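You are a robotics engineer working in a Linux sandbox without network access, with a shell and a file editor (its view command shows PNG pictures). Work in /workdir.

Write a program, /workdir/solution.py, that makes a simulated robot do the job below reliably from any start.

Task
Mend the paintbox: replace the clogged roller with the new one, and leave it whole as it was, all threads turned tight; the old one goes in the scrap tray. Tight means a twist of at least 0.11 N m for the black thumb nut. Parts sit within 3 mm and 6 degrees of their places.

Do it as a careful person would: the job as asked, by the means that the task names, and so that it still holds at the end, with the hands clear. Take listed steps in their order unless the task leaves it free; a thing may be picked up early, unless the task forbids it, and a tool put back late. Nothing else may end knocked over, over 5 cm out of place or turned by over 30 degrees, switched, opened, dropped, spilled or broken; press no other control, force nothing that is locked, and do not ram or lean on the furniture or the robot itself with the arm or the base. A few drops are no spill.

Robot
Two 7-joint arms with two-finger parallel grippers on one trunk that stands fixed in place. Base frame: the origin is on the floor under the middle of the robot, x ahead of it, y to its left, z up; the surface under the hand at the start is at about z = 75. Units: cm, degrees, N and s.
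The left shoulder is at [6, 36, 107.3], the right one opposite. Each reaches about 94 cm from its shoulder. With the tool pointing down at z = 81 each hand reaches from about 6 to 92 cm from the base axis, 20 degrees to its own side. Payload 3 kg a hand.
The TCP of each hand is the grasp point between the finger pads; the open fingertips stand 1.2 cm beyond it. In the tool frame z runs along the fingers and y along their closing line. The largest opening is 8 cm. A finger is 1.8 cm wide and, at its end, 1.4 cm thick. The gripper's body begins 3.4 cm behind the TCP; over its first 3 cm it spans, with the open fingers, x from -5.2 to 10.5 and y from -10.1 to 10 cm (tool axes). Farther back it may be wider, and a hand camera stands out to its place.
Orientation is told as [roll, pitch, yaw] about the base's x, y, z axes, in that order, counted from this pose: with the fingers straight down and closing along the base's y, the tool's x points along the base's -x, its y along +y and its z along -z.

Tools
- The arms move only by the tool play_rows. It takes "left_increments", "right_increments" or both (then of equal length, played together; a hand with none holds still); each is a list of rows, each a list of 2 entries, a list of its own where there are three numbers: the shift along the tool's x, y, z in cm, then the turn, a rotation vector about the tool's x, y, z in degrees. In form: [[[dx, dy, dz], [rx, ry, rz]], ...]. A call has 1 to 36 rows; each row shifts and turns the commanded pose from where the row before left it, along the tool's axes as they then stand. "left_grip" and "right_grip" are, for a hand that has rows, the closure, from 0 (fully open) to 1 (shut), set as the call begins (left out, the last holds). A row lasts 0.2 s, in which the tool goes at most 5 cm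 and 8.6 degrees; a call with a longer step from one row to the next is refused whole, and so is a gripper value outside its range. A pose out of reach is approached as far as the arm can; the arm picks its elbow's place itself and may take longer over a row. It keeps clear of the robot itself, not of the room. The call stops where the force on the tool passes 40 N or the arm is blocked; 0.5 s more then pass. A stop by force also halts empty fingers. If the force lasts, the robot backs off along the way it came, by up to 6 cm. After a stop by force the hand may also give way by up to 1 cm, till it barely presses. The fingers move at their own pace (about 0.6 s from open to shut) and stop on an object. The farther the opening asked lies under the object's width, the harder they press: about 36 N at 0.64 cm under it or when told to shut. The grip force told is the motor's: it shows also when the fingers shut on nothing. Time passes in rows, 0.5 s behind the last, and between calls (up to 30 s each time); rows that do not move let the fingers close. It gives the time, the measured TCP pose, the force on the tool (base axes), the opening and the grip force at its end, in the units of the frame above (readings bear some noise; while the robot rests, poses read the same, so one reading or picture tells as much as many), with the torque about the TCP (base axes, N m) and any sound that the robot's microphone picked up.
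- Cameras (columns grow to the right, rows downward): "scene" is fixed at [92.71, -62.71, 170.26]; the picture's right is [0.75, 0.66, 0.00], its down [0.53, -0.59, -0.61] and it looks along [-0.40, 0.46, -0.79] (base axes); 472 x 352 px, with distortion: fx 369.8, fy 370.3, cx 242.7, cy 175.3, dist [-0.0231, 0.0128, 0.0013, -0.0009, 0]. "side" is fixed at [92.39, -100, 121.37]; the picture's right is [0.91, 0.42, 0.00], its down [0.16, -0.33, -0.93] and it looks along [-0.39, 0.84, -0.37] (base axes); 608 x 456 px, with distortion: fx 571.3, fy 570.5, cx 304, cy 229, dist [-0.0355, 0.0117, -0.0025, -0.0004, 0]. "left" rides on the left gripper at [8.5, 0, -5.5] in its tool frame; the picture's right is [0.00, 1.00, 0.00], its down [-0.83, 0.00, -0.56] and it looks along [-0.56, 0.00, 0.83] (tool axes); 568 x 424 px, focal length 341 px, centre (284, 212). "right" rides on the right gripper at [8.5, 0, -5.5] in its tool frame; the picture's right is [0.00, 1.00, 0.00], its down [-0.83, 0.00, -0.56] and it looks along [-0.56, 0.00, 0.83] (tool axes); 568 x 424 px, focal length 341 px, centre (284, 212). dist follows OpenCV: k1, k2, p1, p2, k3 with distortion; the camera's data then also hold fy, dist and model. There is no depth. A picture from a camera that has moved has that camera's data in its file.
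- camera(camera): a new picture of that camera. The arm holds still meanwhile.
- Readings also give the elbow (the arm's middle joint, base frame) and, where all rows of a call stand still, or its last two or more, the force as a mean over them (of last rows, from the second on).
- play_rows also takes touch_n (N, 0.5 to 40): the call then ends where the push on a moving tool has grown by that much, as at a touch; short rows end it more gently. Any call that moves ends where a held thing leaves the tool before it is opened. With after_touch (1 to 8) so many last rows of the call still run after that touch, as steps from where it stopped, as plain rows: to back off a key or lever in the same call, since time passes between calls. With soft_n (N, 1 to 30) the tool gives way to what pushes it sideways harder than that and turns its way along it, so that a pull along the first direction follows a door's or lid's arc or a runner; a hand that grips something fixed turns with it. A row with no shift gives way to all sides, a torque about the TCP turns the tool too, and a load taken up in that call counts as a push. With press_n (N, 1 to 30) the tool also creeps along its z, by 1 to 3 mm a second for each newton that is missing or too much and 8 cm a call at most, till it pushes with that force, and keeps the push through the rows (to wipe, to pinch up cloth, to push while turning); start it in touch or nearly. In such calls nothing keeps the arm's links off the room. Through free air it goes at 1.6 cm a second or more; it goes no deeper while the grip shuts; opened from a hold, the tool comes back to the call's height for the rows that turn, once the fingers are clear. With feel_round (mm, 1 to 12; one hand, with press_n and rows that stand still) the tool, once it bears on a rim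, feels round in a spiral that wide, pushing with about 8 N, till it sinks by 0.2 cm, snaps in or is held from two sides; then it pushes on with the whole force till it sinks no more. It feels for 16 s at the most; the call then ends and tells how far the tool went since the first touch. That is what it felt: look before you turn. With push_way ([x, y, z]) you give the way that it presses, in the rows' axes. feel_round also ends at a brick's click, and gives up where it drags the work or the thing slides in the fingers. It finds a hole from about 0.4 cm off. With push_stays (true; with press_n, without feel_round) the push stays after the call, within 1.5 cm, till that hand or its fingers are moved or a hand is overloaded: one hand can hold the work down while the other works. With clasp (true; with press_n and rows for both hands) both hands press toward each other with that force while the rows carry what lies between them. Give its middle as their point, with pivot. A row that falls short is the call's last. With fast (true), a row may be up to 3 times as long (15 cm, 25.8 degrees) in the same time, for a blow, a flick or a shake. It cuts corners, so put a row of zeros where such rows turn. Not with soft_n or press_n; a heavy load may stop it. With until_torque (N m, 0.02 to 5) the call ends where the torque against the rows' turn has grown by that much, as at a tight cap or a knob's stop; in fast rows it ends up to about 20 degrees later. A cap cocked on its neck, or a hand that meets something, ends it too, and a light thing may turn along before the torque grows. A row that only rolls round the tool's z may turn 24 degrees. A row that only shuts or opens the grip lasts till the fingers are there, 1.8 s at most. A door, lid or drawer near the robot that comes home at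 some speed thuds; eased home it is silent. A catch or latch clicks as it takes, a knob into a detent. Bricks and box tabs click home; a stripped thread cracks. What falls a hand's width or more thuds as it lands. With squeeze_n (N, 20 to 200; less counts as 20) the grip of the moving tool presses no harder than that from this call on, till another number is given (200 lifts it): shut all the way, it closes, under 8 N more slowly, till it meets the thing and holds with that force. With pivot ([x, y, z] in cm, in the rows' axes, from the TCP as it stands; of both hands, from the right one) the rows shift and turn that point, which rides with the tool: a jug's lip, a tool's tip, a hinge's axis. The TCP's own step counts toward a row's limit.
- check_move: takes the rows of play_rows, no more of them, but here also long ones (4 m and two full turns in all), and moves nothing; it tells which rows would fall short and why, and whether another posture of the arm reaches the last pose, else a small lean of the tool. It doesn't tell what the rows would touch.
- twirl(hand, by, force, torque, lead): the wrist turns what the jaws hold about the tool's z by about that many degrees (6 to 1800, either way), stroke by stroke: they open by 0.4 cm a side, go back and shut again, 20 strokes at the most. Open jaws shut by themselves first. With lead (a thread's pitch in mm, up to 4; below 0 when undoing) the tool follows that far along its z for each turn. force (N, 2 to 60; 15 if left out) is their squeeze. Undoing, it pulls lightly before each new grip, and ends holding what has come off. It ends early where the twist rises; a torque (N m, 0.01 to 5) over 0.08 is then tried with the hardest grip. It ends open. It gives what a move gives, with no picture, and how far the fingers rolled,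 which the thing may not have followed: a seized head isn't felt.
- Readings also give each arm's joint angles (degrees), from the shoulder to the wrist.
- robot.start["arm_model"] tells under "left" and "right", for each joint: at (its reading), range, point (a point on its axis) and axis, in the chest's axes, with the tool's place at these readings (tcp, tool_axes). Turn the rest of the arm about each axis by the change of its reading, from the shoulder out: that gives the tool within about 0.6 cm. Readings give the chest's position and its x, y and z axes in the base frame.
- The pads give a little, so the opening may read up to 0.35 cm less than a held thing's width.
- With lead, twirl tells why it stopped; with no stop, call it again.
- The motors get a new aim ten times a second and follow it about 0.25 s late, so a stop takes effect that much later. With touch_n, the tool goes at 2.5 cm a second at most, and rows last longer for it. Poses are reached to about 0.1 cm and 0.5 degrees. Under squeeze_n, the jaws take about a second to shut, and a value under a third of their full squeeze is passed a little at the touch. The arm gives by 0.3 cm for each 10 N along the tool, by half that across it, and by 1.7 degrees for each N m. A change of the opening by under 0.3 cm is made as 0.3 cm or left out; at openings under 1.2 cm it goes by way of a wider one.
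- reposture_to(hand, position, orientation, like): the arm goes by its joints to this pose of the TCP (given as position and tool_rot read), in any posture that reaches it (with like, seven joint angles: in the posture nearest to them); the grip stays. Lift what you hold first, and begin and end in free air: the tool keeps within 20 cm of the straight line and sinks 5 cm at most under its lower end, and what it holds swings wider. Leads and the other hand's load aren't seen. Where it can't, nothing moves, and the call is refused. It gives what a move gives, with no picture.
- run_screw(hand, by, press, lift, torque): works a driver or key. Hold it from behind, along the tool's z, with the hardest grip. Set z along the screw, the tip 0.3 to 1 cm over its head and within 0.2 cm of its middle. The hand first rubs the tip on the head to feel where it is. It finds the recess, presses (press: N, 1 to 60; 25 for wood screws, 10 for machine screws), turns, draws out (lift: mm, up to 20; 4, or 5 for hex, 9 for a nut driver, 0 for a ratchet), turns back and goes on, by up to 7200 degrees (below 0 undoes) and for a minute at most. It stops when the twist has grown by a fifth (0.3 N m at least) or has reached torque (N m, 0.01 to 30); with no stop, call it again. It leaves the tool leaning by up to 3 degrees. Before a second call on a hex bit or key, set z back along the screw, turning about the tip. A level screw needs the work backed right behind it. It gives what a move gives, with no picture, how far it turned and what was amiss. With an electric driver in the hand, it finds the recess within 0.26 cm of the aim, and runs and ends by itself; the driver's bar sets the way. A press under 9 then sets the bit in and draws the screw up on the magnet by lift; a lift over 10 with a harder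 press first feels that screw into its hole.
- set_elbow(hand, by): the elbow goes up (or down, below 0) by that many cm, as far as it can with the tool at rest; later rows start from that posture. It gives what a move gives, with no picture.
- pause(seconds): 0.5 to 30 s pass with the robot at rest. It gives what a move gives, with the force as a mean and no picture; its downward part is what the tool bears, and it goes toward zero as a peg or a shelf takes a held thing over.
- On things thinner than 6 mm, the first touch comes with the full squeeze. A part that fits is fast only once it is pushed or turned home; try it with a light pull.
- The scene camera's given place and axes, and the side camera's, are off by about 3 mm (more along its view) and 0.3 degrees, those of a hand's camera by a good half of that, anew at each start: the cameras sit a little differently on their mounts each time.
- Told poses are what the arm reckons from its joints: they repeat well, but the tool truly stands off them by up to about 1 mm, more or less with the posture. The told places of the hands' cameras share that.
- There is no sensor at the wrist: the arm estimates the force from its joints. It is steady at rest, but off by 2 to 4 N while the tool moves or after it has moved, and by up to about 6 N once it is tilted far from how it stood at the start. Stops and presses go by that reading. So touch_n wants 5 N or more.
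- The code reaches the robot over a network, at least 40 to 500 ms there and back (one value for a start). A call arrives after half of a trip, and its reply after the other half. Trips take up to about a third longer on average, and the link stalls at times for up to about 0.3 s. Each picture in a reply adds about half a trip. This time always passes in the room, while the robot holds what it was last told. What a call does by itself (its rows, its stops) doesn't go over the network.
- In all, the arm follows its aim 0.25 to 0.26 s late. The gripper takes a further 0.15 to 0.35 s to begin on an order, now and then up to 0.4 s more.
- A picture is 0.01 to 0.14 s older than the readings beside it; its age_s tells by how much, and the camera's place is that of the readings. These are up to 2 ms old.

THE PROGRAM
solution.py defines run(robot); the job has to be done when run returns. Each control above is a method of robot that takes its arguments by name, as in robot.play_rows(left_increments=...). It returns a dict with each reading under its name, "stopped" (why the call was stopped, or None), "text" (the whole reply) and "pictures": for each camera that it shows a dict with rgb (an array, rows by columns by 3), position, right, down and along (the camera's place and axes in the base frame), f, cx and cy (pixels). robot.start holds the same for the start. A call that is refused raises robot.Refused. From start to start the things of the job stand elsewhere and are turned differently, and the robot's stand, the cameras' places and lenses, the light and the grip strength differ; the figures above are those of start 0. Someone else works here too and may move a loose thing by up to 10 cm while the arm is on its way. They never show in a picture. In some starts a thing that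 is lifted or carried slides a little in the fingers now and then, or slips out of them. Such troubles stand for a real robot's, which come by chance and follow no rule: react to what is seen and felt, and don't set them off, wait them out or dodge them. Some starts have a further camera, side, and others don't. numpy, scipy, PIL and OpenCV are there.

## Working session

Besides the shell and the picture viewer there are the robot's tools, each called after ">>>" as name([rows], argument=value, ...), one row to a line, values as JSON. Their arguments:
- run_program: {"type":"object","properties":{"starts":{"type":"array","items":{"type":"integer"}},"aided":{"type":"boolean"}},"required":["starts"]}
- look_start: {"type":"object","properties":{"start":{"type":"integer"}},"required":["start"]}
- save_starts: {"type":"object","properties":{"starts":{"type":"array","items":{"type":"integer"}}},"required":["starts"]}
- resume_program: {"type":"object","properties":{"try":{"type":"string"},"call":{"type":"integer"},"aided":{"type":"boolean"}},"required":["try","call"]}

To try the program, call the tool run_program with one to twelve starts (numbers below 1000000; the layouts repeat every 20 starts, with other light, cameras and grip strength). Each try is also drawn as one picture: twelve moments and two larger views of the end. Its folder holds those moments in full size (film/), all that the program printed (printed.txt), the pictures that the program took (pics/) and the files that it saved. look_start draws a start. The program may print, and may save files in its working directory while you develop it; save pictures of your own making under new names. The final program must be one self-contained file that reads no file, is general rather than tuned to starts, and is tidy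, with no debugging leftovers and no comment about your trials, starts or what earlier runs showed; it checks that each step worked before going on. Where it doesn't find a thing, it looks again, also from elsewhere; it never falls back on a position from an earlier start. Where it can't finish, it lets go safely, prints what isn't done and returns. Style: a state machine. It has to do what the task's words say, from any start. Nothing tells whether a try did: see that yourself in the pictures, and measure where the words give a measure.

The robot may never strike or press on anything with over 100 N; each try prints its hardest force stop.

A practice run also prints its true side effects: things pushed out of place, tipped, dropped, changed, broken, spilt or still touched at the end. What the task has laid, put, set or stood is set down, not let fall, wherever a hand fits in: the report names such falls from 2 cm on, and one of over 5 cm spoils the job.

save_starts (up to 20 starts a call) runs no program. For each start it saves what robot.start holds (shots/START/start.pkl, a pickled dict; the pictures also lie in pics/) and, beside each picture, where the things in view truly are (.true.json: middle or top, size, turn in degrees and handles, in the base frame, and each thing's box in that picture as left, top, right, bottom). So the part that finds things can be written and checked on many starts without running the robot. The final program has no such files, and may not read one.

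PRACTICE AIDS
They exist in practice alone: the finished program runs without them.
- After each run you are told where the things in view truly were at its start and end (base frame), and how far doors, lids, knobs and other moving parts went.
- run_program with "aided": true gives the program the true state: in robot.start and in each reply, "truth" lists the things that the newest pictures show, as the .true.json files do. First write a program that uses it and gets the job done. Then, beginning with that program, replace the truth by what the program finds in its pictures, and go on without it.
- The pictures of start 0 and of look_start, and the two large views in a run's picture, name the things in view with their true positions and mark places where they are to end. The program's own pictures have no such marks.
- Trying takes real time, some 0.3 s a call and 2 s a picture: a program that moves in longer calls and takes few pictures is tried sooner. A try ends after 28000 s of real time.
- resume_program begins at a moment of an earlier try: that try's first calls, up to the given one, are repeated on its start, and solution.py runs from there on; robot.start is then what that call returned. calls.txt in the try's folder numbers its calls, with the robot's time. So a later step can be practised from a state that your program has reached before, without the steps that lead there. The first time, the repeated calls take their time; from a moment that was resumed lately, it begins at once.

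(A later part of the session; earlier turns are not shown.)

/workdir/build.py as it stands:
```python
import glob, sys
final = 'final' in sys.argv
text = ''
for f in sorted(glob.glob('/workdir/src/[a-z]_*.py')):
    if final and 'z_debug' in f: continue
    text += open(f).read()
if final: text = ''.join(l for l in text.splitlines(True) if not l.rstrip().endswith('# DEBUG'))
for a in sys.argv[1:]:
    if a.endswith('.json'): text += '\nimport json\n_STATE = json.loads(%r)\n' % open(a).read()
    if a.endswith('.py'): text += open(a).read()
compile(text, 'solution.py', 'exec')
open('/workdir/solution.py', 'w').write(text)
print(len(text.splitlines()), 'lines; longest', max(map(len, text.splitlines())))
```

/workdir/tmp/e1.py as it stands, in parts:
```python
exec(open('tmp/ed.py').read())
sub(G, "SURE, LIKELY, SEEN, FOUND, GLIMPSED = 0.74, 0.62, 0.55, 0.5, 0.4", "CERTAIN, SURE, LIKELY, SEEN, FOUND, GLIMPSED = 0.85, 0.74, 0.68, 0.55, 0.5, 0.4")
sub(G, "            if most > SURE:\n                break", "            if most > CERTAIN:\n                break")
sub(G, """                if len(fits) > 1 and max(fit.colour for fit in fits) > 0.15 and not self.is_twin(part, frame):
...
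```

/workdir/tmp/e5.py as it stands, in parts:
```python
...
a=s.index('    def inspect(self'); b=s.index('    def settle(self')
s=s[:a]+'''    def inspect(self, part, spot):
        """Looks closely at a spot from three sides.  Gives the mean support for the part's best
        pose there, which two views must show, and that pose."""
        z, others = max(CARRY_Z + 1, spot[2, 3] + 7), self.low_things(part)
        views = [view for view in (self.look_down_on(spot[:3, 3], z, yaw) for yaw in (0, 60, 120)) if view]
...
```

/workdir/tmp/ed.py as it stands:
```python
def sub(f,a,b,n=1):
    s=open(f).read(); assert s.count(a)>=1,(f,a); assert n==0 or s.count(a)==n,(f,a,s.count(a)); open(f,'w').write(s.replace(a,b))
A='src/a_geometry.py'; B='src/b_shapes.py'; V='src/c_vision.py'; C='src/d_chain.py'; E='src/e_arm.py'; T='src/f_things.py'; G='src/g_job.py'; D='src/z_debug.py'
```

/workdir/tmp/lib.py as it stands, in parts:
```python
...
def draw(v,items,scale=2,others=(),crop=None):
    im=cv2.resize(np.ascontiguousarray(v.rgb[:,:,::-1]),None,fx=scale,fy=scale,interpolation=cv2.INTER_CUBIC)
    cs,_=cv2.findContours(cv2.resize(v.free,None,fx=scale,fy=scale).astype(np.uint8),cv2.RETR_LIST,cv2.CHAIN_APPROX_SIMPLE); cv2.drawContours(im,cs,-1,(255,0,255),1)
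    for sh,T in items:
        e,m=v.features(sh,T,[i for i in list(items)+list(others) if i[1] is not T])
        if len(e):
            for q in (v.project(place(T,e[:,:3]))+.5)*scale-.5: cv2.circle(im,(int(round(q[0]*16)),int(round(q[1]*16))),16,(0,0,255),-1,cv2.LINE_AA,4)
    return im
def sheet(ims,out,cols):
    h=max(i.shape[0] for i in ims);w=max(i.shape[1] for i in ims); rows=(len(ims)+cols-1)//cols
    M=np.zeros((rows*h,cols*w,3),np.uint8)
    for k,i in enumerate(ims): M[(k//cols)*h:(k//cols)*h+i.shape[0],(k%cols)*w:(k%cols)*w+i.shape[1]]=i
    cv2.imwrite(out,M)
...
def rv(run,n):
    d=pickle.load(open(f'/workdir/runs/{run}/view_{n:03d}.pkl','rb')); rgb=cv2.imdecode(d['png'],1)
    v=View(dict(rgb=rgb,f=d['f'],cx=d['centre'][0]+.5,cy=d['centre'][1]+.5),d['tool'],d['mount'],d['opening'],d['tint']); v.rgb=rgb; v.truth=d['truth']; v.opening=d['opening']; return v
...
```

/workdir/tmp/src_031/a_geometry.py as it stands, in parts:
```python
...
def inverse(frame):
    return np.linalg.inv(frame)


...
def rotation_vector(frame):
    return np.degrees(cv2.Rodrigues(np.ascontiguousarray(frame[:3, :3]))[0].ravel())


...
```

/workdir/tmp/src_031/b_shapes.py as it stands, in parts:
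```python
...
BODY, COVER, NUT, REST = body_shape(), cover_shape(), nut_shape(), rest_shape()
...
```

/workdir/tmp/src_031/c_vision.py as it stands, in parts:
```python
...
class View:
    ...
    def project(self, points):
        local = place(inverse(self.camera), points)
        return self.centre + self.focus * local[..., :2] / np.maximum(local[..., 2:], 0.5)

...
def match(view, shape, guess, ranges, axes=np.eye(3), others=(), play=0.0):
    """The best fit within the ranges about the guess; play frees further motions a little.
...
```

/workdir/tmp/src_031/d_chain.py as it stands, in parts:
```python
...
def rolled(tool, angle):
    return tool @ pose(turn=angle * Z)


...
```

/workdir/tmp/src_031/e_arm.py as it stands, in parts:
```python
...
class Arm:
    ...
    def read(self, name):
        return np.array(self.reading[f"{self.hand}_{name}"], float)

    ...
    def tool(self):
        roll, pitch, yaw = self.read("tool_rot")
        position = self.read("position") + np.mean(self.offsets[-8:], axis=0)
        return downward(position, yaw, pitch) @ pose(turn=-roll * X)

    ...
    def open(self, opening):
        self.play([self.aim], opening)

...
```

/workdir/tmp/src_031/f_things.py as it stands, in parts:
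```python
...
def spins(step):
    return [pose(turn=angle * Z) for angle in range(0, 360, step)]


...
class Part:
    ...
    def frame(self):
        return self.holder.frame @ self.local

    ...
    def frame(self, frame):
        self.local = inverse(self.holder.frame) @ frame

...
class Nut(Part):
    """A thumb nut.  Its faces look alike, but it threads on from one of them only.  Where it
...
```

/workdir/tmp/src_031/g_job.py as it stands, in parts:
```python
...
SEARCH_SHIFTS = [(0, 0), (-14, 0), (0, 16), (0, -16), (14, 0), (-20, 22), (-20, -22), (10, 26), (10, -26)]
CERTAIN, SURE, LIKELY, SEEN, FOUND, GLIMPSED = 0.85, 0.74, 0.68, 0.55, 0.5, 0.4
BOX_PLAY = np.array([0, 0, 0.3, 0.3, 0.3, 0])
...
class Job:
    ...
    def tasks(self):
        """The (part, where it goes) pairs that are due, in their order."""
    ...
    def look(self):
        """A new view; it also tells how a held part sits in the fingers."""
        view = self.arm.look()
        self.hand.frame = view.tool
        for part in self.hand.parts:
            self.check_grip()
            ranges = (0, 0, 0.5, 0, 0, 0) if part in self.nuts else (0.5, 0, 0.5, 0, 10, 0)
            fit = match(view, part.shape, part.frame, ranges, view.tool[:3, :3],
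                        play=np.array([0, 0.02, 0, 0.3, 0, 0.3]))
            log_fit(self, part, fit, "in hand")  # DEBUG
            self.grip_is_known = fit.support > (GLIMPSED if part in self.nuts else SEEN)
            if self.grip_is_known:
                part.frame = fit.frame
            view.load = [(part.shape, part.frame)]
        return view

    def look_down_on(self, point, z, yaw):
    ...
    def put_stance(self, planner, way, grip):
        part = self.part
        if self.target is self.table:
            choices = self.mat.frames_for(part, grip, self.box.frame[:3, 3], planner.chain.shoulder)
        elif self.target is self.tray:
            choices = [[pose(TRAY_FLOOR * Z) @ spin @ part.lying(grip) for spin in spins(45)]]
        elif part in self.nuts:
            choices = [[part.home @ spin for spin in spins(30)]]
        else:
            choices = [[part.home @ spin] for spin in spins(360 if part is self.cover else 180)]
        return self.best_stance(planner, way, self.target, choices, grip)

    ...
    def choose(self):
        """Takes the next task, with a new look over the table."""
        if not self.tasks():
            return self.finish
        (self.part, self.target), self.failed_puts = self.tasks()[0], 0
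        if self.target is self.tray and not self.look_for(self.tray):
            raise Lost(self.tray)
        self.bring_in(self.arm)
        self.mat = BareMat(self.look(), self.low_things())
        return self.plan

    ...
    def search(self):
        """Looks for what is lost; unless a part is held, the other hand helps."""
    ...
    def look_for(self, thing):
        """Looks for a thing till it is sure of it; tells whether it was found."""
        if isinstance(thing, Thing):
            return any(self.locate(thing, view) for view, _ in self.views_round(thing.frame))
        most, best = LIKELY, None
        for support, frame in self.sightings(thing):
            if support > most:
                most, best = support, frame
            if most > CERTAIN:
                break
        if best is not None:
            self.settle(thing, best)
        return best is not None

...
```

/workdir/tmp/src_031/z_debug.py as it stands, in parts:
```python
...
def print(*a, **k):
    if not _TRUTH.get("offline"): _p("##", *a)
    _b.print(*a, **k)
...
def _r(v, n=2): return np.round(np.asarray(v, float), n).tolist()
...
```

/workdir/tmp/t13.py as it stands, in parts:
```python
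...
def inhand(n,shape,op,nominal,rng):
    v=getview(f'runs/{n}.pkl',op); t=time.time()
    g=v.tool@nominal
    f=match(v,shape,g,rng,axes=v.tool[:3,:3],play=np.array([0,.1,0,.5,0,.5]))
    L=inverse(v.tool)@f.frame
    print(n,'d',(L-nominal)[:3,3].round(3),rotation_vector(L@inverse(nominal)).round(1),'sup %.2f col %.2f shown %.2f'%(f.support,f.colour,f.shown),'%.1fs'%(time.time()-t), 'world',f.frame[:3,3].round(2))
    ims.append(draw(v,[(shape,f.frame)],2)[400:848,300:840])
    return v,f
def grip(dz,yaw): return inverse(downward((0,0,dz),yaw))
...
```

```bash
cd /workdir; for s in 106 119 113; do f=runs/031_start$s/log.txt; echo "=== $s"; grep -e "survey roller" -e "locate roller" -e "sight new roller" $f | cut -c1-150; done; echo; grep -e "gauge" -e "^[0-9]* [A-Z]" runs/031_start116/log.txt | grep -e gauge -e SCREW -e TIGHT -e SET_ | cut -c1-130
```

```text
=== 106
    v1 survey roller rest [64.07, 0.93, 75.0] yaw 154.2 s0.58 c0.89 v1.00 m0.55  
    v2 survey roller rest [63.92, 1.08, 75.0] yaw 64.2 s0.72 c0.52 v1.00 m0.52  
    v75 sight new roller [63.95, 0.99, 77.7] yaw 155.3 s0.35 c0.53 v1.00 m0.26  
    v76 locate roller rest [64.17, 1.07, 75.0] yaw -115.2 s0.81 c0.86 v1.00 m0.76  
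    v80 locate roller rest [64.19, 1.09, 75.0] yaw -115.3 s0.84 c0.63 v1.00 m0.67  
    v81 locate roller rest [64.21, 1.15, 75.0] yaw -115.5 s0.84 c0.77 v1.00 m0.74  
    v82 locate roller rest [64.24, 1.08, 75.0] yaw -115.6 s0.86 c0.88 v1.00 m0.81  
    v83 locate roller rest [64.21, 1.06, 75.0] yaw -115.6 s0.85 c0.87 v1.00 m0.79  
    v84 locate roller rest [64.23, 1.06, 75.0] yaw -116.4 s0.78 c0.64 v1.00 m0.62  
    v85 locate roller rest [64.14, 1.07, 75.0] yaw -113.7 s0.09 c0.00 v1.00 m0.00  
    v86 locate roller rest [64.17, 1.05, 75.0] yaw -115.1 s1.00 c0.87 v0.10 m0.15  
    v87 locate roller rest [64.19, 1.06, 75.0] yaw -115.2 s0.80 c0.82 v1.00 m0.72  
    v88 locate roller rest [64.19, 1.06, 75.0] yaw -115.2 s0.00 c0.00 v0.00 m0.00  
    v89 locate roller rest [64.32, 1.03, 75.0] yaw -116.4 s0.79 c0.88 v0.95 m0.75  
    v93 locate roller rest [64.15, 1.13, 75.0] yaw -116.5 s0.68 c0.73 v1.00 m0.58  
    v94 locate roller rest [64.15, 1.13, 75.0] yaw -116.5 s0.00 c0.00 v0.00 m0.00  
    v95 locate roller rest [64.15, 1.13, 75.0] yaw -116.5 s0.00 c0.00 v0.00 m0.00  
    v96 locate roller rest [64.21, 1.03, 75.0] yaw -115.7 s0.85 c0.90 v0.20 m0.26  
    v98 sight new roller [64.2, 1.12, 77.7] yaw -115.7 s0.83 c0.87 v1.00 m0.77  
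    v99 sight new roller [64.24, 1.09, 77.7] yaw -115.2 s0.77 c0.81 v1.00 m0.69  
=== 119
    v1 survey roller rest [53.51, -19.03, 75.0] yaw 155.4 s0.65 c0.68 v0.79 m0.54  
    v2 survey roller rest [53.98, -19.08, 75.0] yaw 67.9 s0.69 c0.59 v1.00 m0.53  
    v56 sight new roller [54.16, -18.9, 77.7] yaw 157.8 s0.51 c0.52 v1.00 m0.37  
    v57 locate roller rest [53.66, -19.02, 75.0] yaw -112.4 s0.83 c0.84 v1.00 m0.76  
    v61 locate roller rest [53.65, -19.0, 75.0] yaw -112.1 s0.83 c0.62 v1.00 m0.65  
    v62 locate roller rest [53.59, -19.07, 75.0] yaw -112.3 s0.84 c0.86 v1.00 m0.78  
    v63 locate roller rest [53.61, -19.02, 75.0] yaw -112.5 s0.85 c0.88 v1.00 m0.79  
    v64 locate roller rest [53.61, -19.04, 75.0] yaw -112.4 s0.86 c0.88 v1.00 m0.81  
    v65 locate roller rest [53.62, -18.94, 75.0] yaw -112.2 s0.78 c0.60 v1.00 m0.60  
    v66 locate roller rest [53.63, -19.04, 75.0] yaw -111.9 s0.88 c0.83 v0.20 m0.26  
    v67 locate roller rest [53.62, -18.94, 75.0] yaw -112.2 s0.00 c0.00 v0.00 m0.00  
    v68 locate roller rest [53.55, -18.99, 75.0] yaw -112.5 s0.83 c0.89 v0.97 m0.79  
    v72 locate roller rest [53.55, -18.99, 75.0] yaw -112.5 s0.00 c0.00 v0.00 m0.00  
    v73 locate roller rest [53.55, -18.99, 75.0] yaw -112.5 s0.00 c0.00 v0.00 m0.00  
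    v74 locate roller rest [53.58, -19.07, 75.0] yaw -112.8 s0.91 c0.88 v0.20 m0.28  
    v76 sight new roller [53.7, -19.0, 77.7] yaw -111.9 s0.86 c0.91 v1.00 m0.82  
    v77 sight new roller [53.68, -19.02, 77.7] yaw -111.3 s0.86 c0.84 v1.00 m0.78  
=== 113
    v1 survey roller rest [61.33, -21.26, 75.0] yaw 94.4 s0.78 c0.71 v0.80 m0.66  
    v2 survey roller rest [60.95, -20.52, 75.0] yaw 95.0 s0.77 c0.80 v1.00 m0.69  
    v57 sight new roller [61.11, -20.88, 77.7] yaw 95.2 s0.89 c0.88 v1.00 m0.83  
    v58 sight new roller [61.12, -20.86, 77.7] yaw 95.4 s0.81 c0.78 v1.00 m0.72  

    v9 gauge [40.362, -6.157, 75.013] yaw 130.99 tilt [-0.03, -0.13] moved [0.018, 0.052, 0.033] sup [0.89, 0.88] 
88 UNSCREW second nut left
222 SET_DOWN second nut left
    v27 gauge [40.392, -6.123, 75.031] yaw 130.96 tilt [0.28, -0.13] moved [0.006, 0.035, 0.046] sup [0.86, 0.9] 
255 UNSCREW first nut left
377 SET_DOWN first nut left
    v44 gauge [40.434, -6.14, 74.965] yaw 131.22 tilt [0.13, -0.05] moved [-0.009, -0.001, -0.051] sup [0.85, 0.85] 
428 SET_DOWN cover left
    v51 gauge [40.465, -6.133, 74.976] yaw 131.29 tilt [-0.02, -0.19] moved [0.014, 0.001, -0.02] sup [0.83, 0.86] 
481 SET_DOWN clogged roller left
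    v61 gauge [40.441, -6.155, 74.977] yaw 131.38 tilt [0.2, -0.0] moved [0.015, -0.003, 0.003] sup [0.93, 0.89] 
531 SET_DOWN new roller left
    v62 gauge [40.46, -6.132, 74.98] yaw 131.47 tilt [0.05, -0.26] moved [-0.0, 0.003, 0.005] sup [0.89] 
    v68 gauge [40.436, -6.138, 74.941] yaw 131.28 tilt [-0.65, -0.12] moved [0.044, 0.022, -0.039] sup [0.86, 0.88] 
582 SET_DOWN cover left
    v69 gauge [40.463, -6.132, 74.994] yaw 131.27 tilt [0.0, -0.52] moved [0.003, 0.021, -0.003] sup [0.83] 
    v77 gauge [40.426, -6.133, 75.058] yaw 131.29 tilt [0.18, -0.25] moved [-0.016, 0.056, 0.052] sup [0.83, 0.88] 
648 SET_ON_STUD first nut left
664 SCREW first nut left
769 TIGHTEN first nut left
    v91 gauge [40.029, -6.236, 75.029] yaw 129.21 tilt [-0.81, -0.5] moved [0.016, 0.001, 0.014] sup [0.95] 
    v99 gauge [40.062, -6.185, 74.944] yaw 129.36 tilt [-0.75, -0.37] moved [0.01, 0.075, 0.05] sup [0.84, 0.74] 
866 SET_ON_STUD second nut left
876 SCREW second nut left
981 TIGHTEN second nut left
    v113 gauge [40.405, -5.511, 74.983] yaw 126.90 tilt [-0.5, -0.54] moved [0.015, -0.001, 0.011] sup [0.88] 
```

```bash
cd /workdir; cat tmp/lib.py; grep -h -e " close " -e "settled" runs/031_start106/log.txt runs/031_start119/log.txt runs/031_start117/log.txt runs/031_start118/log.txt runs/031_start115/log.txt| awk '/settled/{print; next} {gsub(/[\[\],]/,""); if (($4+0)>0.6) print $1,$3,$4,$5,$6,$7,$8,$9,$10}' | uniq | cut -c1-110 | head -50
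```

```text
import sys, glob, pickle, json, time, os
sys.path.insert(0,'/workdir/tmp'); sys.path.insert(0,'/workdir/dev')
for _f in sorted(glob.glob('/workdir/src/[a-z]_*.py')): exec(compile(open(_f).read(),_f,'exec'))
_TRUTH['offline']=True
from base import rot_of
def cam_of(p):
    C=np.eye(4); C[:3,0]=p['right']; C[:3,1]=p['down']; C[:3,2]=p['along']; C[:3,3]=p['position']
    u,_,v=np.linalg.svd(C[:3,:3]); C[:3,:3]=u@v; return C
NOM=np.eye(4); NOM[:3,0]=[0,1,0]; NOM[:3,2]=[-.5625,0,.8268]; NOM[:3,1]=np.cross(NOM[:3,2],NOM[:3,0]); NOM[:3,3]=[8.5,0,-5.52]
def getview(f,opening=None,tint=None):
    p=pickle.load(open(f,'rb')); C=cam_of(p); h=p.get('hand'); r=p.get('read',{})
    if h and h+'_position' in r:
        T=np.eye(4); T[:3,:3]=rot_of(r[h+'_tool_rot']); T[:3,3]=r[h+'_position']; M=inverse(T)@C; op=r[h+'_opening']
    else: M=NOM.copy(); T=C@inverse(M); op=opening or 8
    v=View(p,T,M,op,tint); v.rgb=p['rgb']; v.truth=p.get('truth') or []
    return v
def tru(v,name):
    out=[]
    for t in v.truth:
        if t['name']==name:
            c=np.array(t['centre'],float)
            if name in('paintbox','scrap tray','roller rest','roller cover'): c[2]=t['foot_top_z'][0]
            out.append(upright(c,t['yaw']))
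    return out
def draw(v,items,scale=2,others=(),crop=None):
    im=cv2.resize(np.ascontiguousarray(v.rgb[:,:,::-1]),None,fx=scale,fy=scale,interpolation=cv2.INTER_CUBIC)
    cs,_=cv2.findContours(cv2.resize(v.free,None,fx=scale,fy=scale).astype(np.uint8),cv2.RETR_LIST,cv2.CHAIN_APPROX_SIMPLE); cv2.drawContours(im,cs,-1,(255,0,255),1)
    for sh,T in items:
        e,m=v.features(sh,T,[i for i in list(items)+list(others) if i[1] is not T])
        if len(e):
            for q in (v.project(place(T,e[:,:3]))+.5)*scale-.5: cv2.circle(im,(int(round(q[0]*16)),int(round(q[1]*16))),16,(0,0,255),-1,cv2.LINE_AA,4)
    return im
def sheet(ims,out,cols):
    h=max(i.shape[0] for i in ims);w=max(i.shape[1] for i in ims); rows=(len(ims)+cols-1)//cols
    M=np.zeros((rows*h,cols*w,3),np.uint8)
    for k,i in enumerate(ims): M[(k//cols)*h:(k//cols)*h+i.shape[0],(k%cols)*w:(k%cols)*w+i.shape[1]]=i
    cv2.imwrite(out,M)
def whole(roller=OLD_ROLLER,nuts=(-1,1),cover=True):
    s=Shape('navy').add(BODY,np.eye(4))
    if roller: s.add(roller,pose(AXLE_Z*Z))
    if cover: s.add(COVER,pose(BODY_TOP*Z))
    for k in nuts: s.add(NUT,pose((k*STUD_X,0,COVER_TOP+NUT_HALF)))
    return s
S8=[21,24,26,27,28,30,31,33]
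def rv(run,n):
    d=pickle.load(open(f'/workdir/runs/{run}/view_{n:03d}.pkl','rb')); rgb=cv2.imdecode(d['png'],1)
    v=View(dict(rgb=rgb,f=d['f'],cx=d['centre'][0]+.5,cy=d['centre'][1]+.5),d['tool'],d['mount'],d['opening'],d['tint']); v.rgb=rgb; v.truth=d['truth']; v.opening=d['opening']; return v
def show(run,ns,out='tmp/a.png',cols=3,scale=1):
    sheet([cv2.resize(np.ascontiguousarray(rv(run,n).rgb[:,:,::-1]),None,fx=scale,fy=scale,interpolation=cv2.INTER_CUBIC) for n in ns],out,cols)
v79 0.8 0.82 0.86 new roller 64.21 1.09 77.66
v92 0.82 0.71 0.84 new roller 64.23 1.14 77.67
v92 0.81 0.71 0.84 new roller 64.23 1.14 77.67
v92 0.81 0.71 0.83 new roller 64.23 1.14 77.67
v92 0.82 0.71 0.84 new roller 64.23 1.14 77.67
    settled new roller in roller rest [64.21, 1.09, 77.66] axis [0.9, -0.43, 0.0] astray False
v167 0.95 0.98 0.99 second nut 44.44 18.96 75.61
v167 0.96 0.97 0.99 second nut 44.44 18.96 75.61
v167 0.17 0.64 0.38 second nut 44.48 19.09 75.81
v167 0.96 0.97 0.99 second nut 44.44 18.96 75.61
    settled second nut in table [44.44, 18.96, 75.61] axis [0.02, -0.04, 1.0] astray True
v60 0.83 0.78 0.82 new roller 53.67 -18.99 77.69
v71 0.79 0.77 0.86 new roller 53.65 -18.98 77.67
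    settled new roller in roller rest [53.67, -18.99, 77.69] axis [0.93, -0.38, -0.0] astray False
v99 0.89 0.96 0.98 second nut 31.71 -3.55 75.68
v99 0.89 0.97 0.97 second nut 31.71 -3.55 75.68
v99 0.55 0.72 0.54 second nut 31.72 -3.51 75.74
v99 0.9 0.96 0.97 second nut 31.71 -3.55 75.68
    settled second nut in table [31.71, -3.55, 75.68] axis [-0.0, -0.04, 1.0] astray True
v26 0.89 0.92 0.86 second nut 52.28 10.25 75.75
v26 0.11 0.65 0.22 second nut 54.28 11.14 80.86
v26 0.89 0.92 0.86 second nut 52.28 10.25 75.76
    settled second nut in table [52.28, 10.25, 75.75] axis [-0.03, -0.03, 1.0] astray True
v106 0.94 0.94 0.99 second nut 52.29 11.03 80.82
v106 0.94 0.93 0.99 second nut 52.29 11.03 80.82
v106 0.94 0.94 0.99 second nut 52.29 11.03 80.82
    settled second nut in paintbox [52.29, 11.03, 80.82] axis [0.02, -0.05, 1.0] astray False
```

```bash
cd /workdir; cat > tmp/h1.py <<'EOF'
exec(open('tmp/lib.py').read())
items=[('031_start106',n) for n in (154,155,156,158)]+[('031_start115',n) for n in (98,99,100,102)]
ims=[]
for run,n in items:
    v=rv(run,n); fr=v.tool@Nut.GRIP
    out=[]
    for rng in ((0,0,0.5,0,0,0),(0.5,0,0.5,0,30,0)):
        f=match(v,NUT,fr,rng,v.tool[:3,:3],play=np.array([0,0.02,0,0.3,0,0.3]))
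        loc=inverse(v.tool)@f.frame
        out.append((_r(loc[:3,3]),_r(rotation_vector(loc@inverse(Nut.GRIP)),0),round(f.support,2)))
    print(run,n,out)
    im=draw(v,[(NUT,f.frame)],3); c=(v.project(fr[:3,3][None])[0]*3).astype(int)
    ims.append(im[max(0,c[1]-150):c[1]+150,c[0]-160:c[0]+160])
sheet(ims,'tmp/a.png',4)
EOF
python3 tmp/h1.py
```

```text
031_start106 154 [([-0.0, -0.01, 0.5], [-0.0, 0.0, -0.0], 0.61), ([-0.23, -0.01, 0.72], [-0.0, 3.0, 0.0], 0.98)]
031_start106 155 [([-0.0, -0.0, 0.6], [-0.0, 0.0, -0.0], 0.74), ([-0.23, -0.01, 0.84], [-0.0, 3.0, -0.0], 0.97)]
031_start106 156 [([-0.0, -0.01, 0.61], [-0.0, 0.0, 0.0], 0.55), ([-0.24, -0.01, 0.85], [-0.0, 3.0, -0.0], 0.88)]
031_start106 158 [([-0.0, 0.02, 0.72], [-0.0, 0.0, -0.0], 0.39), ([-0.23, -0.01, 0.82], [-0.0, 5.0, -0.0], 0.9)]
031_start115 98 [([-0.0, 0.0, 0.46], [0.0, 0.0, 0.0], 0.73), ([-0.15, 0.0, 0.6], [-0.0, 2.0, 0.0], 1.0)]
031_start115 99 [([-0.0, 0.01, 0.52], [-0.0, 0.0, -0.0], 0.65), ([-0.12, 0.0, 0.58], [-0.0, 3.0, 0.0], 0.91)]
031_start115 100 [([-0.0, 0.0, 0.47], [0.0, 0.0, 0.0], 0.61), ([-0.16, -0.0, 0.6], [-0.0, 2.0, -0.0], 0.94)]
031_start115 102 [([-0.0, -0.0, 0.43], [-0.0, 0.0, 0.0], 0.58), ([-0.11, -0.0, 0.56], [-0.0, 6.0, 0.0], 1.0)]
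```

View /workdir/tmp/a.png

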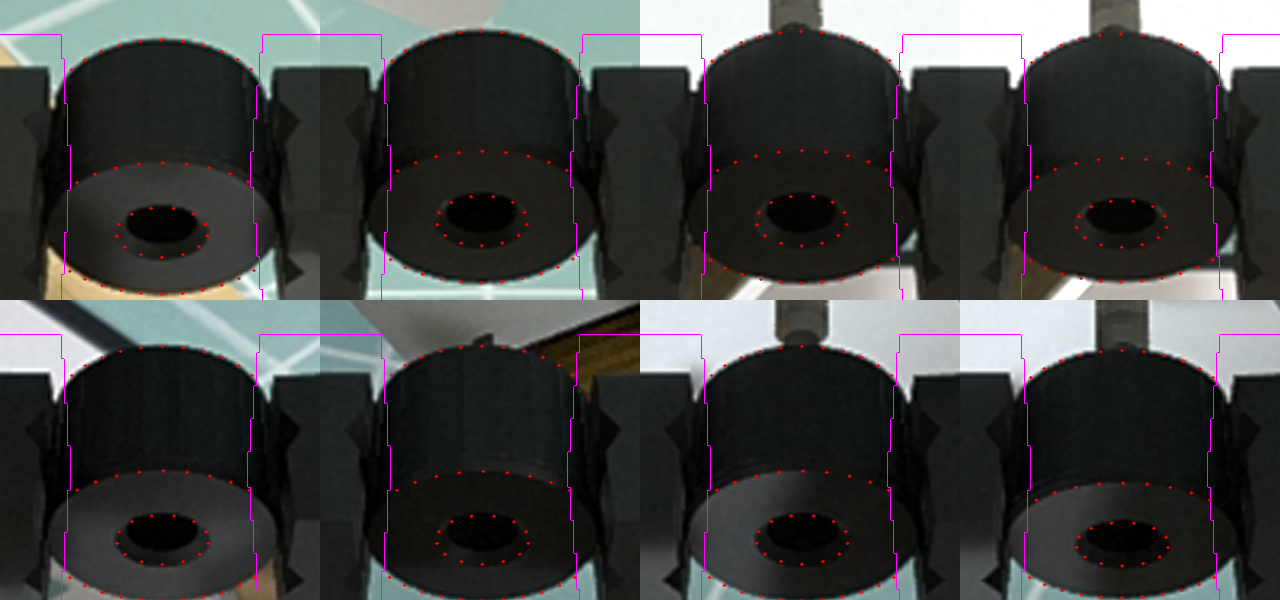

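```bash
cd /workdir; cat > tmp/h2.py <<'EOF'
exec(open('tmp/lib.py').read())
import re
for d in sorted(glob.glob('runs/031_start*'))+sorted(glob.glob('runs/026_start*')):
    run=d.split('/')[1]; L=open(d+'/log.txt').read().split('\n'); state=''; line=run[4:]+' '
    for i,l in enumerate(L):
        m=re.match(r'\d+ ([A-Z_]+) ',l)
        if m:
            state=m.group(1)
            if state in('LIFT',): line+=' |'
        m=re.match(r'\s+v(\d+) in hand \w+ nut .*grip \[(.*?), (.*?), (.*?)\] \[(.*?), (.*?), (.*?)\]',l)
        if m and abs(float(m.group(6)))<5:
            v=rv(run,int(m.group(1))); fr=v.tool@Nut.GRIP
            f=match(v,NUT,fr,(0.5,0,0.5,0,10,0),v.tool[:3,:3],play=np.array([0,0.02,0,0.3,0,0.3])); loc=inverse(v.tool)@f.frame
            if f.support>0.7: line+=' %+.0f,%.0f,%.0f'%(100*loc[0,3],100*loc[2,3],rotation_vector(loc@inverse(Nut.GRIP))[1])
            else: line+=' ?'
            gx=float(m.group(2))
        if l.strip().startswith('down err') and state=='SET_ON_STUD':
            z=float(re.search(r'err \[.*?, .*?, (.*?)\]',l).group(1)); line+=' (gx%+.0f %s)'%(100*gx,'ok' if z<0.2 else 'HIT%.2f'%z)
    print(line)
EOF
python3 tmp/h2.py
```

```text
start106  | +4,67,3 +4,66,3 | +10,66,3 -3,77,-0 | | | | | +12,65,2 +9,68,3 +8,68,3 (gx-2 ok) | -23,72,3 -23,84,3 -24,85,3 (gx-6 HIT0.81) -21,82,5 -23,82,5 (gx-6 HIT0.82) -17,91,7 | +11,63,1 +8,66,1 | +8,76,3 +9,75,3 +8,76,3 (gx+0 ok)
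start107  | +11,66,3 -2,76,-0 | +9,61,3 -6,73,-0 | | | | | +7,65,3 +8,64,3 -7,77,-0 (gx-3 ok) | +2,64,3 +2,64,3 +1,64,3 (gx-10 ok)
start109  | +8,68,3 +6,70,3 | +9,68,3 +13,65,3 | | | | | +32,65,3 +31,66,3 +34,63,3 (gx+0 ok) | +1,72,-0 +10,65,3 +15,61,3 (gx+2 ok)
start113  | +6,62,3 +6,61,3 | +8,68,3 -6,80,-0 | | | | | +6,68,2 +6,69,2 +4,70,2 (gx-5 ok) | +14,70,3 +13,72,3 +13,71,3 (gx+2 ok)
start114  | +10,63,3 -3,74,-1 | +5,66,2 -5,75,-1 | | | | | +13,54,3 +12,55,3 +12,56,3 (gx+1 ok) | +11,66,2 +11,65,3 +10,66,3 (gx-0 ok)
start115  | +11,64,3 +10,64,3 | -5,71,-1 +10,59,2 | | | | | +9,63,3 +9,63,3 +9,62,3 (gx-0 ok) | -15,60,2 -12,58,3 -16,61,2 (gx+4 HIT0.76) -9,54,6 -11,56,6 (gx+4 HIT0.66)
start116  | -3,75,-1 -8,78,-1 | +16,58,3 +12,60,3 | | | | | -8,60,3 -14,64,3 -15,65,3 (gx-4 HIT0.67) | +8,64,3 +9,64,3 -6,75,-1 (gx-3 ok)
start117  | +3,68,2 +5,67,3 | +11,70,3 +9,72,3 | | | | | +3,68,3 +2,68,3 +3,68,3 (gx-2 ok) | +8,65,1 +10,63,1 | +5,65,3 +6,65,3 +5,65,3 (gx-1 ok)
start118  | +6,63,3 | -14,89,-17 -15,91,-16 | +1,61,3 -7,99,2 | | | | | +8,67,3 +6,68,3 +3,71,3 (gx+3 ok) | +8,73,2 +9,73,3 +7,74,3 (gx+5 ok) +17,68,3 | +8,76,3 +4,80,3 | ? ? | ? ? | +1,84,3 +5,82,3 -1,86,3 (gx-3 ok)
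start119  | +8,66,3 +8,66,3 | +5,61,3 +6,60,3 | | | | | +10,68,3 +10,81,3 +6,85,3 (gx-1 ok) | +12,60,3 +11,61,3 +7,64,3 (gx+3 ok)
start100  | +9,69,3 ? | | +4,70,2 +1,72,2 | | | | | +9,59,2 -11,76,-1 +0,67,2 (gx-1 ok) | +11,65,2 +7,70,3 +3,73,2 (gx+4 ok)
start101  | +1,72,-1 -6,78,-1 | -1,71,0 -3,73,0 | +5,72,3 | +11,63,1 +8,65,1 |
start102  | +11,64,3 +11,65,3 | +9,70,3 +15,65,3 | | | | | -3,75,-1 +7,68,3 +12,64,3 (gx-6 ok) | -8,81,-1 -1,74,2 -5,79,-1 (gx-2 ok)
start103  | +7,65,3 -8,77,-1 | +13,66,3 +1,77,-1 | | | | | +8,62,3 +5,64,3 +5,64,3 (gx-7 ok) | +12,59,3 +9,61,3 +11,60,3 (gx-4 ok)
start104  | +7,65,3 -6,76,-0 | +8,64,2 -1,71,0 | | | | | -2,69,2 +1,67,3 -10,76,-0 (gx-10 ok) | +6,62,2 -6,72,-1 +1,93,3 (gx-5 ok)
start105  | -11,71,-1 +1,60,3 | +8,68,3 +8,67,3 | | | | | +7,67,3 +7,67,3 +6,68,3 (gx-2 ok) | -9,58,3 -10,58,3 -11,58,3 (gx-0 ok)
start108  | +9,65,3 | +8,61,2 +7,61,2 | -4,76,-1 +5,68,2 | | | | | -9,62,-1 +7,50,3 +6,50,3 (gx-4 ok) | +12,54,3 +9,77,3 +11,76,3 (gx-3 ok) +12,75,3 | ? ? | | +1,70,1 +2,69,1 | -13,64,3 -14,65,3 -15,88,3 (gx+2 ok)
start110  | +11,63,3 +2,70,1 | +12,70,3 +8,73,2 | | | | | +9,65,2 -4,76,-1 +8,66,2 (gx+2 ok) | -13,62,2 -20,67,3 -23,69,3 (gx-5 HIT0.51)
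start111  | -9,71,2 -9,72,3 | +6,70,3 +4,72,3 | | | | | +3,47,3 +3,47,3 +2,48,3 (gx-1 ok) | +15,64,1 +3,72,1 | +3,72,3 -2,77,2 +1,74,3 (gx-1 ok)
start112  | +11,61,3 +9,64,3 -6,76,-1 | +17,65,3 +16,66,3 | | | | | -2,77,-0 +13,64,3 +10,67,3 (gx+1 ok) | +18,60,3 +14,63,3 +19,59,3 (gx+6 ok)
```

```bash
cd /workdir; grep -n "NUT = " -A4 src/b_shapes.py; grep -n "^NUT_\|NUT_HALF.*=" src/b_shapes.py; cat > tmp/h3.py <<'EOF'
exec(open('tmp/lib.py').read())
import re
data=[]
for d in sorted(glob.glob('runs/031_start*'))+sorted(glob.glob('runs/026_start*')):
    run=d.split('/')[1]; L=open(d+'/log.txt').read().split('\n'); state=prev=''; cur=None
    for i,l in enumerate(L):
        m=re.match(r'\d+ ([A-Z_]+) ',l)
        if m:
            prev,state=state,m.group(1)
            if state=='LIFT': cur=dict(run=run,views=[],res=[],grasp=prev=='GRASP'); data.append(cur)
        m=re.match(r'\s+v(\d+) in hand \w+ nut .*grip \[(.*?), (.*?), (.*?)\] \[(.*?), (.*?), (.*?)\]',l)
        if m and abs(float(m.group(6)))<5: cur['views'].append(int(m.group(1))); cur['gx']=float(m.group(2))
        if l.strip().startswith('down err') and state=='SET_ON_STUD':
            cur['res'].append(float(re.search(r'err \[.*?, .*?, (.*?)\]',l).group(1)))
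data=[c for c in data if c['views'] and c['res']]
pickle.dump(data,open('tmp/inhand.pkl','wb'))
for c in data:
    line=c['run'][9:]+' gx%+3.0f '%(100*c['gx'])
    for n in [c['views'][0]-2,c['views'][0]-1]+c['views'][:3]:
        v=rv(c['run'],n)
        f=match(v,NUT,v.tool@Nut.GRIP,(0.5,0,0.5,0,0,0),v.tool[:3,:3],play=np.array([0,0.02,0,0.3,0,0.3])); loc=inverse(v.tool)@f.frame
        line+=' %+3.0f,%2.0f(%.2f)'%(100*loc[0,3],100*loc[2,3],f.support)
    print(line,'HIT' if c['res'][0]>0.2 else '')
EOF
python3 tmp/h3.py
```

```text
131:NUT_RADIUS, NUT_HALF, DRUM_RADIUS, TRAY_FLOOR, REST_AXLE_Z = 1.09, 0.7, 1.6, 0.35, 2.7
106 gx -2   -4,78(0.81)  +2,74(0.84)  +4,70(0.69)  -1,76(0.74)  -1,76(0.78) 
106 gx -6   -6,78(0.74) -32,81(0.84) -31,80(0.73) -34,93(0.77) -34,93(0.67) HIT
106 gx +0   -7,83(0.77)  -0,84(0.87)  -2,84(0.70)  -2,84(0.79)  -2,84(0.78) 
107 gx -3   +1,75(0.86)  -3,74(0.89)  -5,75(0.82)  -5,75(0.85)  -5,75(0.78) 
107 gx-10  -10,73(0.87) -10,74(0.85) -11,75(0.78) -11,75(0.78) -12,75(0.76) 
109 gx +0   +1,78(0.76) +32,68(0.80) +20,75(0.89) +19,76(0.78) +22,73(0.78) 
109 gx +2   +2,71(0.85)  +3,71(0.73)  +2,72(0.89)  -1,74(0.75)  +1,72(0.80) 
113 gx -5   -1,75(0.84)  -2,76(0.87)  -3,75(0.73)  -3,76(0.70)  -4,76(0.76) 
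113 gx +2   +4,77(0.87)  +4,80(0.88)  +3,79(0.74)  +2,81(0.79)  +1,81(0.77) 
114 gx +1   +8,67(0.90)  +4,63(0.90)  +2,64(0.79)  +2,64(0.84)  +1,64(0.78) 
114 gx -0   +5,74(0.92)  +1,74(0.85)  +1,73(0.70)  +0,75(0.72)  -2,76(0.77) 
115 gx -0   +6,71(0.84)  -1,71(0.87)  -3,71(0.74)  -2,72(0.81)  -1,71(0.82) 
115 gx +4  +10,71(0.87) -27,68(0.78) -27,67(0.81) -24,68(0.83) -27,69(0.76) HIT
116 gx -4   -0,71(0.85) -24,73(0.87) -21,70(0.82) -27,73(0.76) -26,73(0.76) HIT
116 gx -3   +5,76(0.87)  -2,73(0.86)  -3,73(0.86)  -4,73(0.75)  -3,73(0.81) 
117 gx -2   -3,69(0.91)  -5,75(0.80)  -7,76(0.69)  -8,77(0.75)  -8,77(0.69) 
117 gx -1   -1,73(0.84)  -3,72(0.79)  -5,74(0.77)  -5,74(0.82)  -7,75(0.67) 
118 gx +3  -16,78(0.75)  -2,76(0.83)  -6,78(0.71)  -6,79(0.78) -10,81(0.72) 
118 gx +5   -8,81(0.76)  +2,80(0.84)  +0,79(0.73)  -5,83(0.66)  -5,83(0.77) 
118 gx -3  -12,79(0.75)  -5,77(0.84) -10,93(0.69)  -8,93(0.76) -10,92(0.79) 
119 gx -1   -4,74(0.89)  -0,77(0.90)  -0,76(0.80)  -2,92(0.81)  -4,93(0.73) 
119 gx +3   +1,66(0.87)  +2,69(0.89)  +2,69(0.80)  -0,71(0.86)  -3,73(0.73) 
100 gx -1   +5,69(0.78)  +1,68(0.84)  +2,64(0.73)  -7,73(0.81)  -7,73(0.73) 
100 gx +4   -6,77(0.81)  +0,76(0.80)  +3,72(0.66)  -4,79(0.69)  -7,80(0.78) 
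102 gx -6   +2,70(0.84)  +4,72(0.83)  +2,72(0.88)  -4,77(0.77)  -0,74(0.82) 
102 gx -2   -2,76(0.85)  -3,77(0.88)  -5,79(0.83)  -9,82(0.78)  -2,77(0.83) 
103 gx -7  +10,73(0.87)  -4,72(0.87)  -4,71(0.85)  -6,73(0.80)  -7,74(0.78) 
103 gx -4   +6,65(0.86)  -0,69(0.87)  +0,68(0.78)  -2,70(0.77)  +1,67(0.71) 
104 gx-10   -2,76(0.77)  -6,73(0.88)  -9,74(0.73) -10,76(0.69) -10,76(0.80) 
104 gx -5   -4,76(0.77)  -1,68(0.90)  -4,69(0.74)  -3,69(0.88)  -8,102(0.74) 
105 gx -2   -1,75(0.88)  -1,75(0.89)  -4,76(0.76)  -4,77(0.77)  -4,77(0.75) 
105 gx -0   -7,70(0.84) -19,66(0.86) -21,67(0.77) -22,68(0.80) -22,67(0.70) 
108 gx -4  +12,61(0.83)  -3,58(0.83)  -5,59(0.88)  -5,60(0.86)  -5,59(0.89) 
108 gx -3  +11,60(0.81)  +3,62(0.78)  +1,64(0.85)  -4,88(0.85)  -1,86(0.81) 
108 gx +2   +6,66(0.86) -24,73(0.81) -25,73(0.75) -25,74(0.81)  -6,78(0.80) 
110 gx +2   -1,78(0.87)  +3,71(0.89)  -1,73(0.76)  +0,72(0.84)  -0,73(0.69) 
110 gx -5   -1,72(0.82) -33,78(0.88) -23,68(0.79) -35,78(0.71) -36,79(0.78) HIT
111 gx -1   +8,63(0.62)  -6,56(0.76)  -9,56(0.66)  -9,56(0.76)  -9,56(0.80) 
111 gx -1   +3,76(0.79)  -4,80(0.77)  -8,82(0.73) -10,84(0.81) -11,84(0.66) 
112 gx +1  +10,69(0.79)  -2,77(0.83)  +0,75(0.85)  +3,71(0.62)  -3,78(0.83) 
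112 gx +6   +6,64(0.83)  +8,68(0.83)  +6,70(0.78)  +4,72(0.88)  +8,68(0.85) 
```

```bash
cd /workdir; cat tmp/p2.py; grep -n "def roomiest" -B3 -A16 src/d_chain.py; grep -n "LEAST_ROOM" src/d_chain.py | head -3
```

```text
__name__='x'; exec(open('tmp/p1.py').read())
def log_text(t): pass
def setup(s,shift=None):
    r=R(); r.start=pickle.load(open(f'shots/{s}/start.pkl','rb')); J=Job(r); T=truth(s)
    J.box.frame=upright([*T['paintbox']['centre'][:2],75],T['paintbox']['yaw'])
    J.rest.frame=upright([*T['new roller']['centre'][:2],75],T['new roller']['yaw'])
    J.tray.frame=upright([*T['scrap tin']['top'][:2],75],T['scrap tin']['yaw'])
    if 'leaflet' in T: J.leaflet.frame=upright([*T['leaflet']['centre'][:2],75],T['leaflet']['yaw']+90)@pose((-9.6,0,0))
    if 'rivet press ram' in T: J.press.frame=pose([*T['rivet press ram']['centre'][:2],75])
    return J,T
class Mat(BareMat):
    def __init__(self,J):
        level = self.CORNER + self.CELL * np.dstack(np.indices(self.CELLS)); self.points=np.dstack([level,np.full(self.CELLS,75.)])
        P=np.dstack([level,np.full(self.CELLS,75.3)]); rx=J.press.frame[0,3] if J.press.frame is not None else 75
        ry=J.press.frame[1,3] if J.press.frame is not None else 30
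        bare=(P[...,0]>max(rx-44,26))&(P[...,0]<rx-14)&(P[...,1]>ry-47)
        for sh,f in J.low_things(): bare&=sh.distance(place(inverse(f),P))>1.2
        self.bare=bare
def simulate(J):
    out=[]
    while J.tasks():
        J.part,J.target=J.tasks()[0]; J.mat=Mat(J); t=time.time(); p=roomiest(J.plans())
        if p.room<LEAST_ROOM: out.append('FAIL %s'%J.part.name); break
        J.arm=p.arm; put=J.put_stance(J.planner(p.arm),p.stance.way,p.grip); pts,_,tool=p.arm.chain.forward(p.joints)
        sw=unit(np.cross(Z,tool[:3,3]-p.arm.chain.shoulder))@(pts[3]-p.arm.chain.shoulder)
        hi=max(c[2,3] for c in put.way.corners)
        out.append('%s%d:%.1f/%d%s%s'%(p.arm.hand[0].upper(),round(sw),p.room,max(p.stance.stroke,put.stroke),'^' if hi>90 else '',' (%.0fs)'%(time.time()-t) if time.time()-t>3 else ''))
        if J.target is J.tray: J.part.give_to(J.table,J.tray.frame@put.local)
        else: J.part.give_to(J.target,put.local)
    return ' '.join(out)
if len(sys.argv)<2:
  for s in range(20):
    J,T=setup(s); print(s,'L' if 'leaflet' in T else '-','P' if J.press.frame is not None else '-',simulate(J),flush=True)
97-NO_WAY = Way(-99.0, None, None, [])
98-
99-
100:def roomiest(options):
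101-    """The first option with room enough, else the roomiest; the demand sinks as the search goes on."""
102-    best = NO_WAY
103-    for count, option in enumerate(options):
104-        best = option if option.room > best.room else best
105-        if best.room >= max(GOOD_ROOM - 0.04 * count, 2 * LEAST_ROOM):
106-            break
107-    return best
108-
109-
110-def rolled(tool, angle):
111-    return tool @ pose(turn=angle * Z)
112-
113-
114-class Planner:
115-    """Rehearses an arm's moves among the tall and the low things, as (shape, pose) pairs."""
116-
94:GOOD_ROOM, LEAST_ROOM = 2.5, 0.7
105:        if best.room >= max(GOOD_ROOM - 0.04 * count, 2 * LEAST_ROOM):
```

```bash
cd /workdir; cat > tmp/e2.py <<'EOF'
exec(open('tmp/ed.py').read())
sub(G, "CERTAIN, SURE, LIKELY, SEEN, FOUND, GLIMPSED = 0.85, 0.74, 0.68, 0.55, 0.5, 0.4", "SURE, LIKELY, SEEN, FOUND, GLIMPSED = 0.74, 0.7, 0.55, 0.5, 0.4")
sub(G, "if most > CERTAIN:", "if most > SURE:")
sub(G, '''        """A new view; it also tells how a held part sits in the fingers."""''', '''        """A new view; it also tells how a held part sits in the fingers.  The view shows a nut's
        shift along the pads but roughly, so there it counts only for a clear slide."""''')
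sub(G, """            ranges = (0, 0, 0.5, 0, 0, 0) if part in self.nuts else (0.5, 0, 0.5, 0, 10, 0)
""", """            ranges = (0.5, 0, 0.5, 0, 0 if part in self.nuts else 10, 0)
""")
sub(G, """                part.frame = fit.frame
            view.load""", """                part.frame = fit.frame
                if part in self.nuts and abs(part.local[0, 3] - self.grip[0, 3]) < 0.14:
                    part.local[0, 3] = self.grip[0, 3]
            view.load""")
sub(G, """        elif part in self.nuts:
            choices = [[part.home @ spin for spin in spins(30)]]
        else:
            choices = [[part.home @ spin] for spin in spins(360 if part is self.cover else 180)]
""", """        else:
            choices = [[part.home @ spin for spin in spins(30 if part in self.nuts else 360)]]
""")
sub(G, """        (self.part, self.target), self.failed_puts = self.tasks()[0], 0
""", """        (self.part, self.target), self.failed_puts = self.tasks()[0], 0
        if self.rest.frame[:3, 0] @ self.box.frame[:3, 0] < 0:  # the roller goes in by the shorter turn
            self.rest.frame = rolled(self.rest.frame, 180)
""")
EOF
python3 tmp/e2.py; time python3 tmp/p2.py
```

```text
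0 - P L0:2.7/270 L10:2.9/180 L0:5.8/0 L10:2.5/0 L0:5.4/0 L0:5.9/0 L10:2.6/270 L0:2.7/270
1 - P L10:2.7/270 L0:3.2/270 L20:2.6/0 (4s) L10:2.5/0 L0:2.5/0 L20:2.5/0 L0:3.2/270 L10:2.6/270
2 L P L0:3.6/270 L0:4.9/270 L0:3.7/0 R0:5.4/0 (5s) R10:3.9/0 R0:4.7/0 R0:2.7/270 L0:2.9/270
3 L P L0:2.7/270 L0:2.5/270 L10:2.4/0 L0:3.7/0 L0:5.3/0 L10:2.4/0 L0:2.5/270 L0:2.7/270
4 L P L0:5.6/270 L0:5.3/270 L0:2.9/0 L0:4.7/0 R0:4.4/0 R10:3.6/0 R0:4.2/270 R0:6.1/270
5 - P L0:2.9/270 L0:2.8/270 L10:2.5/0 L0:3.9/0 L0:5.3/0 L10:2.6/0 L0:2.8/270 L0:2.9/270
6 - P L0:2.5/270 L0:4.4/270 L0:3.9/0 L0:3.4/0 L0:5.4/0 L0:6.2/0 L0:4.0/270 L10:2.7/270
7 L P L0:3.7/270 L0:4.4/270 L0:7.2/0 L0:5.0/0 L0:4.4/0 L0:3.2/0 L0:4.4/270 L0:3.2/270
8 L P L0:4.9/270 R0:4.0/270 R0:3.7/0 R0:5.4/0 R0:2.6/0 R0:3.7/0 R0:4.0/270 R0:4.6/270
9 - P L0:3.6/270 L0:2.5/270 L0:2.9/0 L10:2.5/0 L0:5.3/0 L0:2.9/0 L0:2.5/270 L0:3.6/270
10 L P L0:5.7/270 R0:3.1/270 R0:3.8/0 R0:5.3/0 R0:3.0/0 R0:3.9/0 R0:2.9/270 R0:3.6/270
11 L P L0:4.2/270 L-10:2.3/180 L0:6.4/0 L0:4.7/0 R0:5.4/0 R0:6.5/0 L-10:2.3/180 L0:4.0/270
12 - P L10:3.0/180 L0:3.6/270 L10:2.5/0 R0:4.0/0 (4s) R0:5.4/0 L10:2.4/0 L0:3.6/270 L10:2.9/180
13 L P L0:3.5/270 L0:3.7/270 L0:4.1/0 L0:5.0/0 L0:2.7/0 L0:5.0/0 L0:3.7/270 L0:3.6/270
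14 L P L0:4.1/270 L0:3.4/270 L0:2.9/0 L0:2.5/0 L0:4.4/0 L0:2.9/0 L0:3.3/270 L0:4.1/270
15 L P L0:3.8/270 L0:3.1/270 L10:2.5/0 L10:2.5/0 L0:2.6/0 L10:2.5/0 L0:2.7/270 L0:3.8/270
16 - P L10:2.6/180 L0:4.6/270 L0:2.7/0 L0:4.1/0 L0:4.2/0 L0:2.7/0 L0:4.7/270 L20:2.9/180
17 - P R0:2.8/270 L0:4.4/270 L10:2.4/0 L0:2.5/0 L0:5.3/0 L10:2.5/0 L0:4.3/270 L10:2.5/270
18 L P L0:3.6/270 L0:3.1/270 L0:4.0/0 L10:2.5/0 L0:5.1/0 L0:4.0/0 L0:3.1/270 L0:3.6/270
19 - P L0:4.2/270 L0:5.0/270 L0:8.0/0 L10:2.8/0 L0:5.3/0 L0:3.4/0 L0:4.9/270 L0:3.8/270
real	1m24.793s
user	1m24.499s
sys	0m0.444s
```

```bash
cd /workdir; python3 build.py; rm -rf tmp/src_032; cp -r src tmp/src_032
```

```text
1877 lines; longest 241
```

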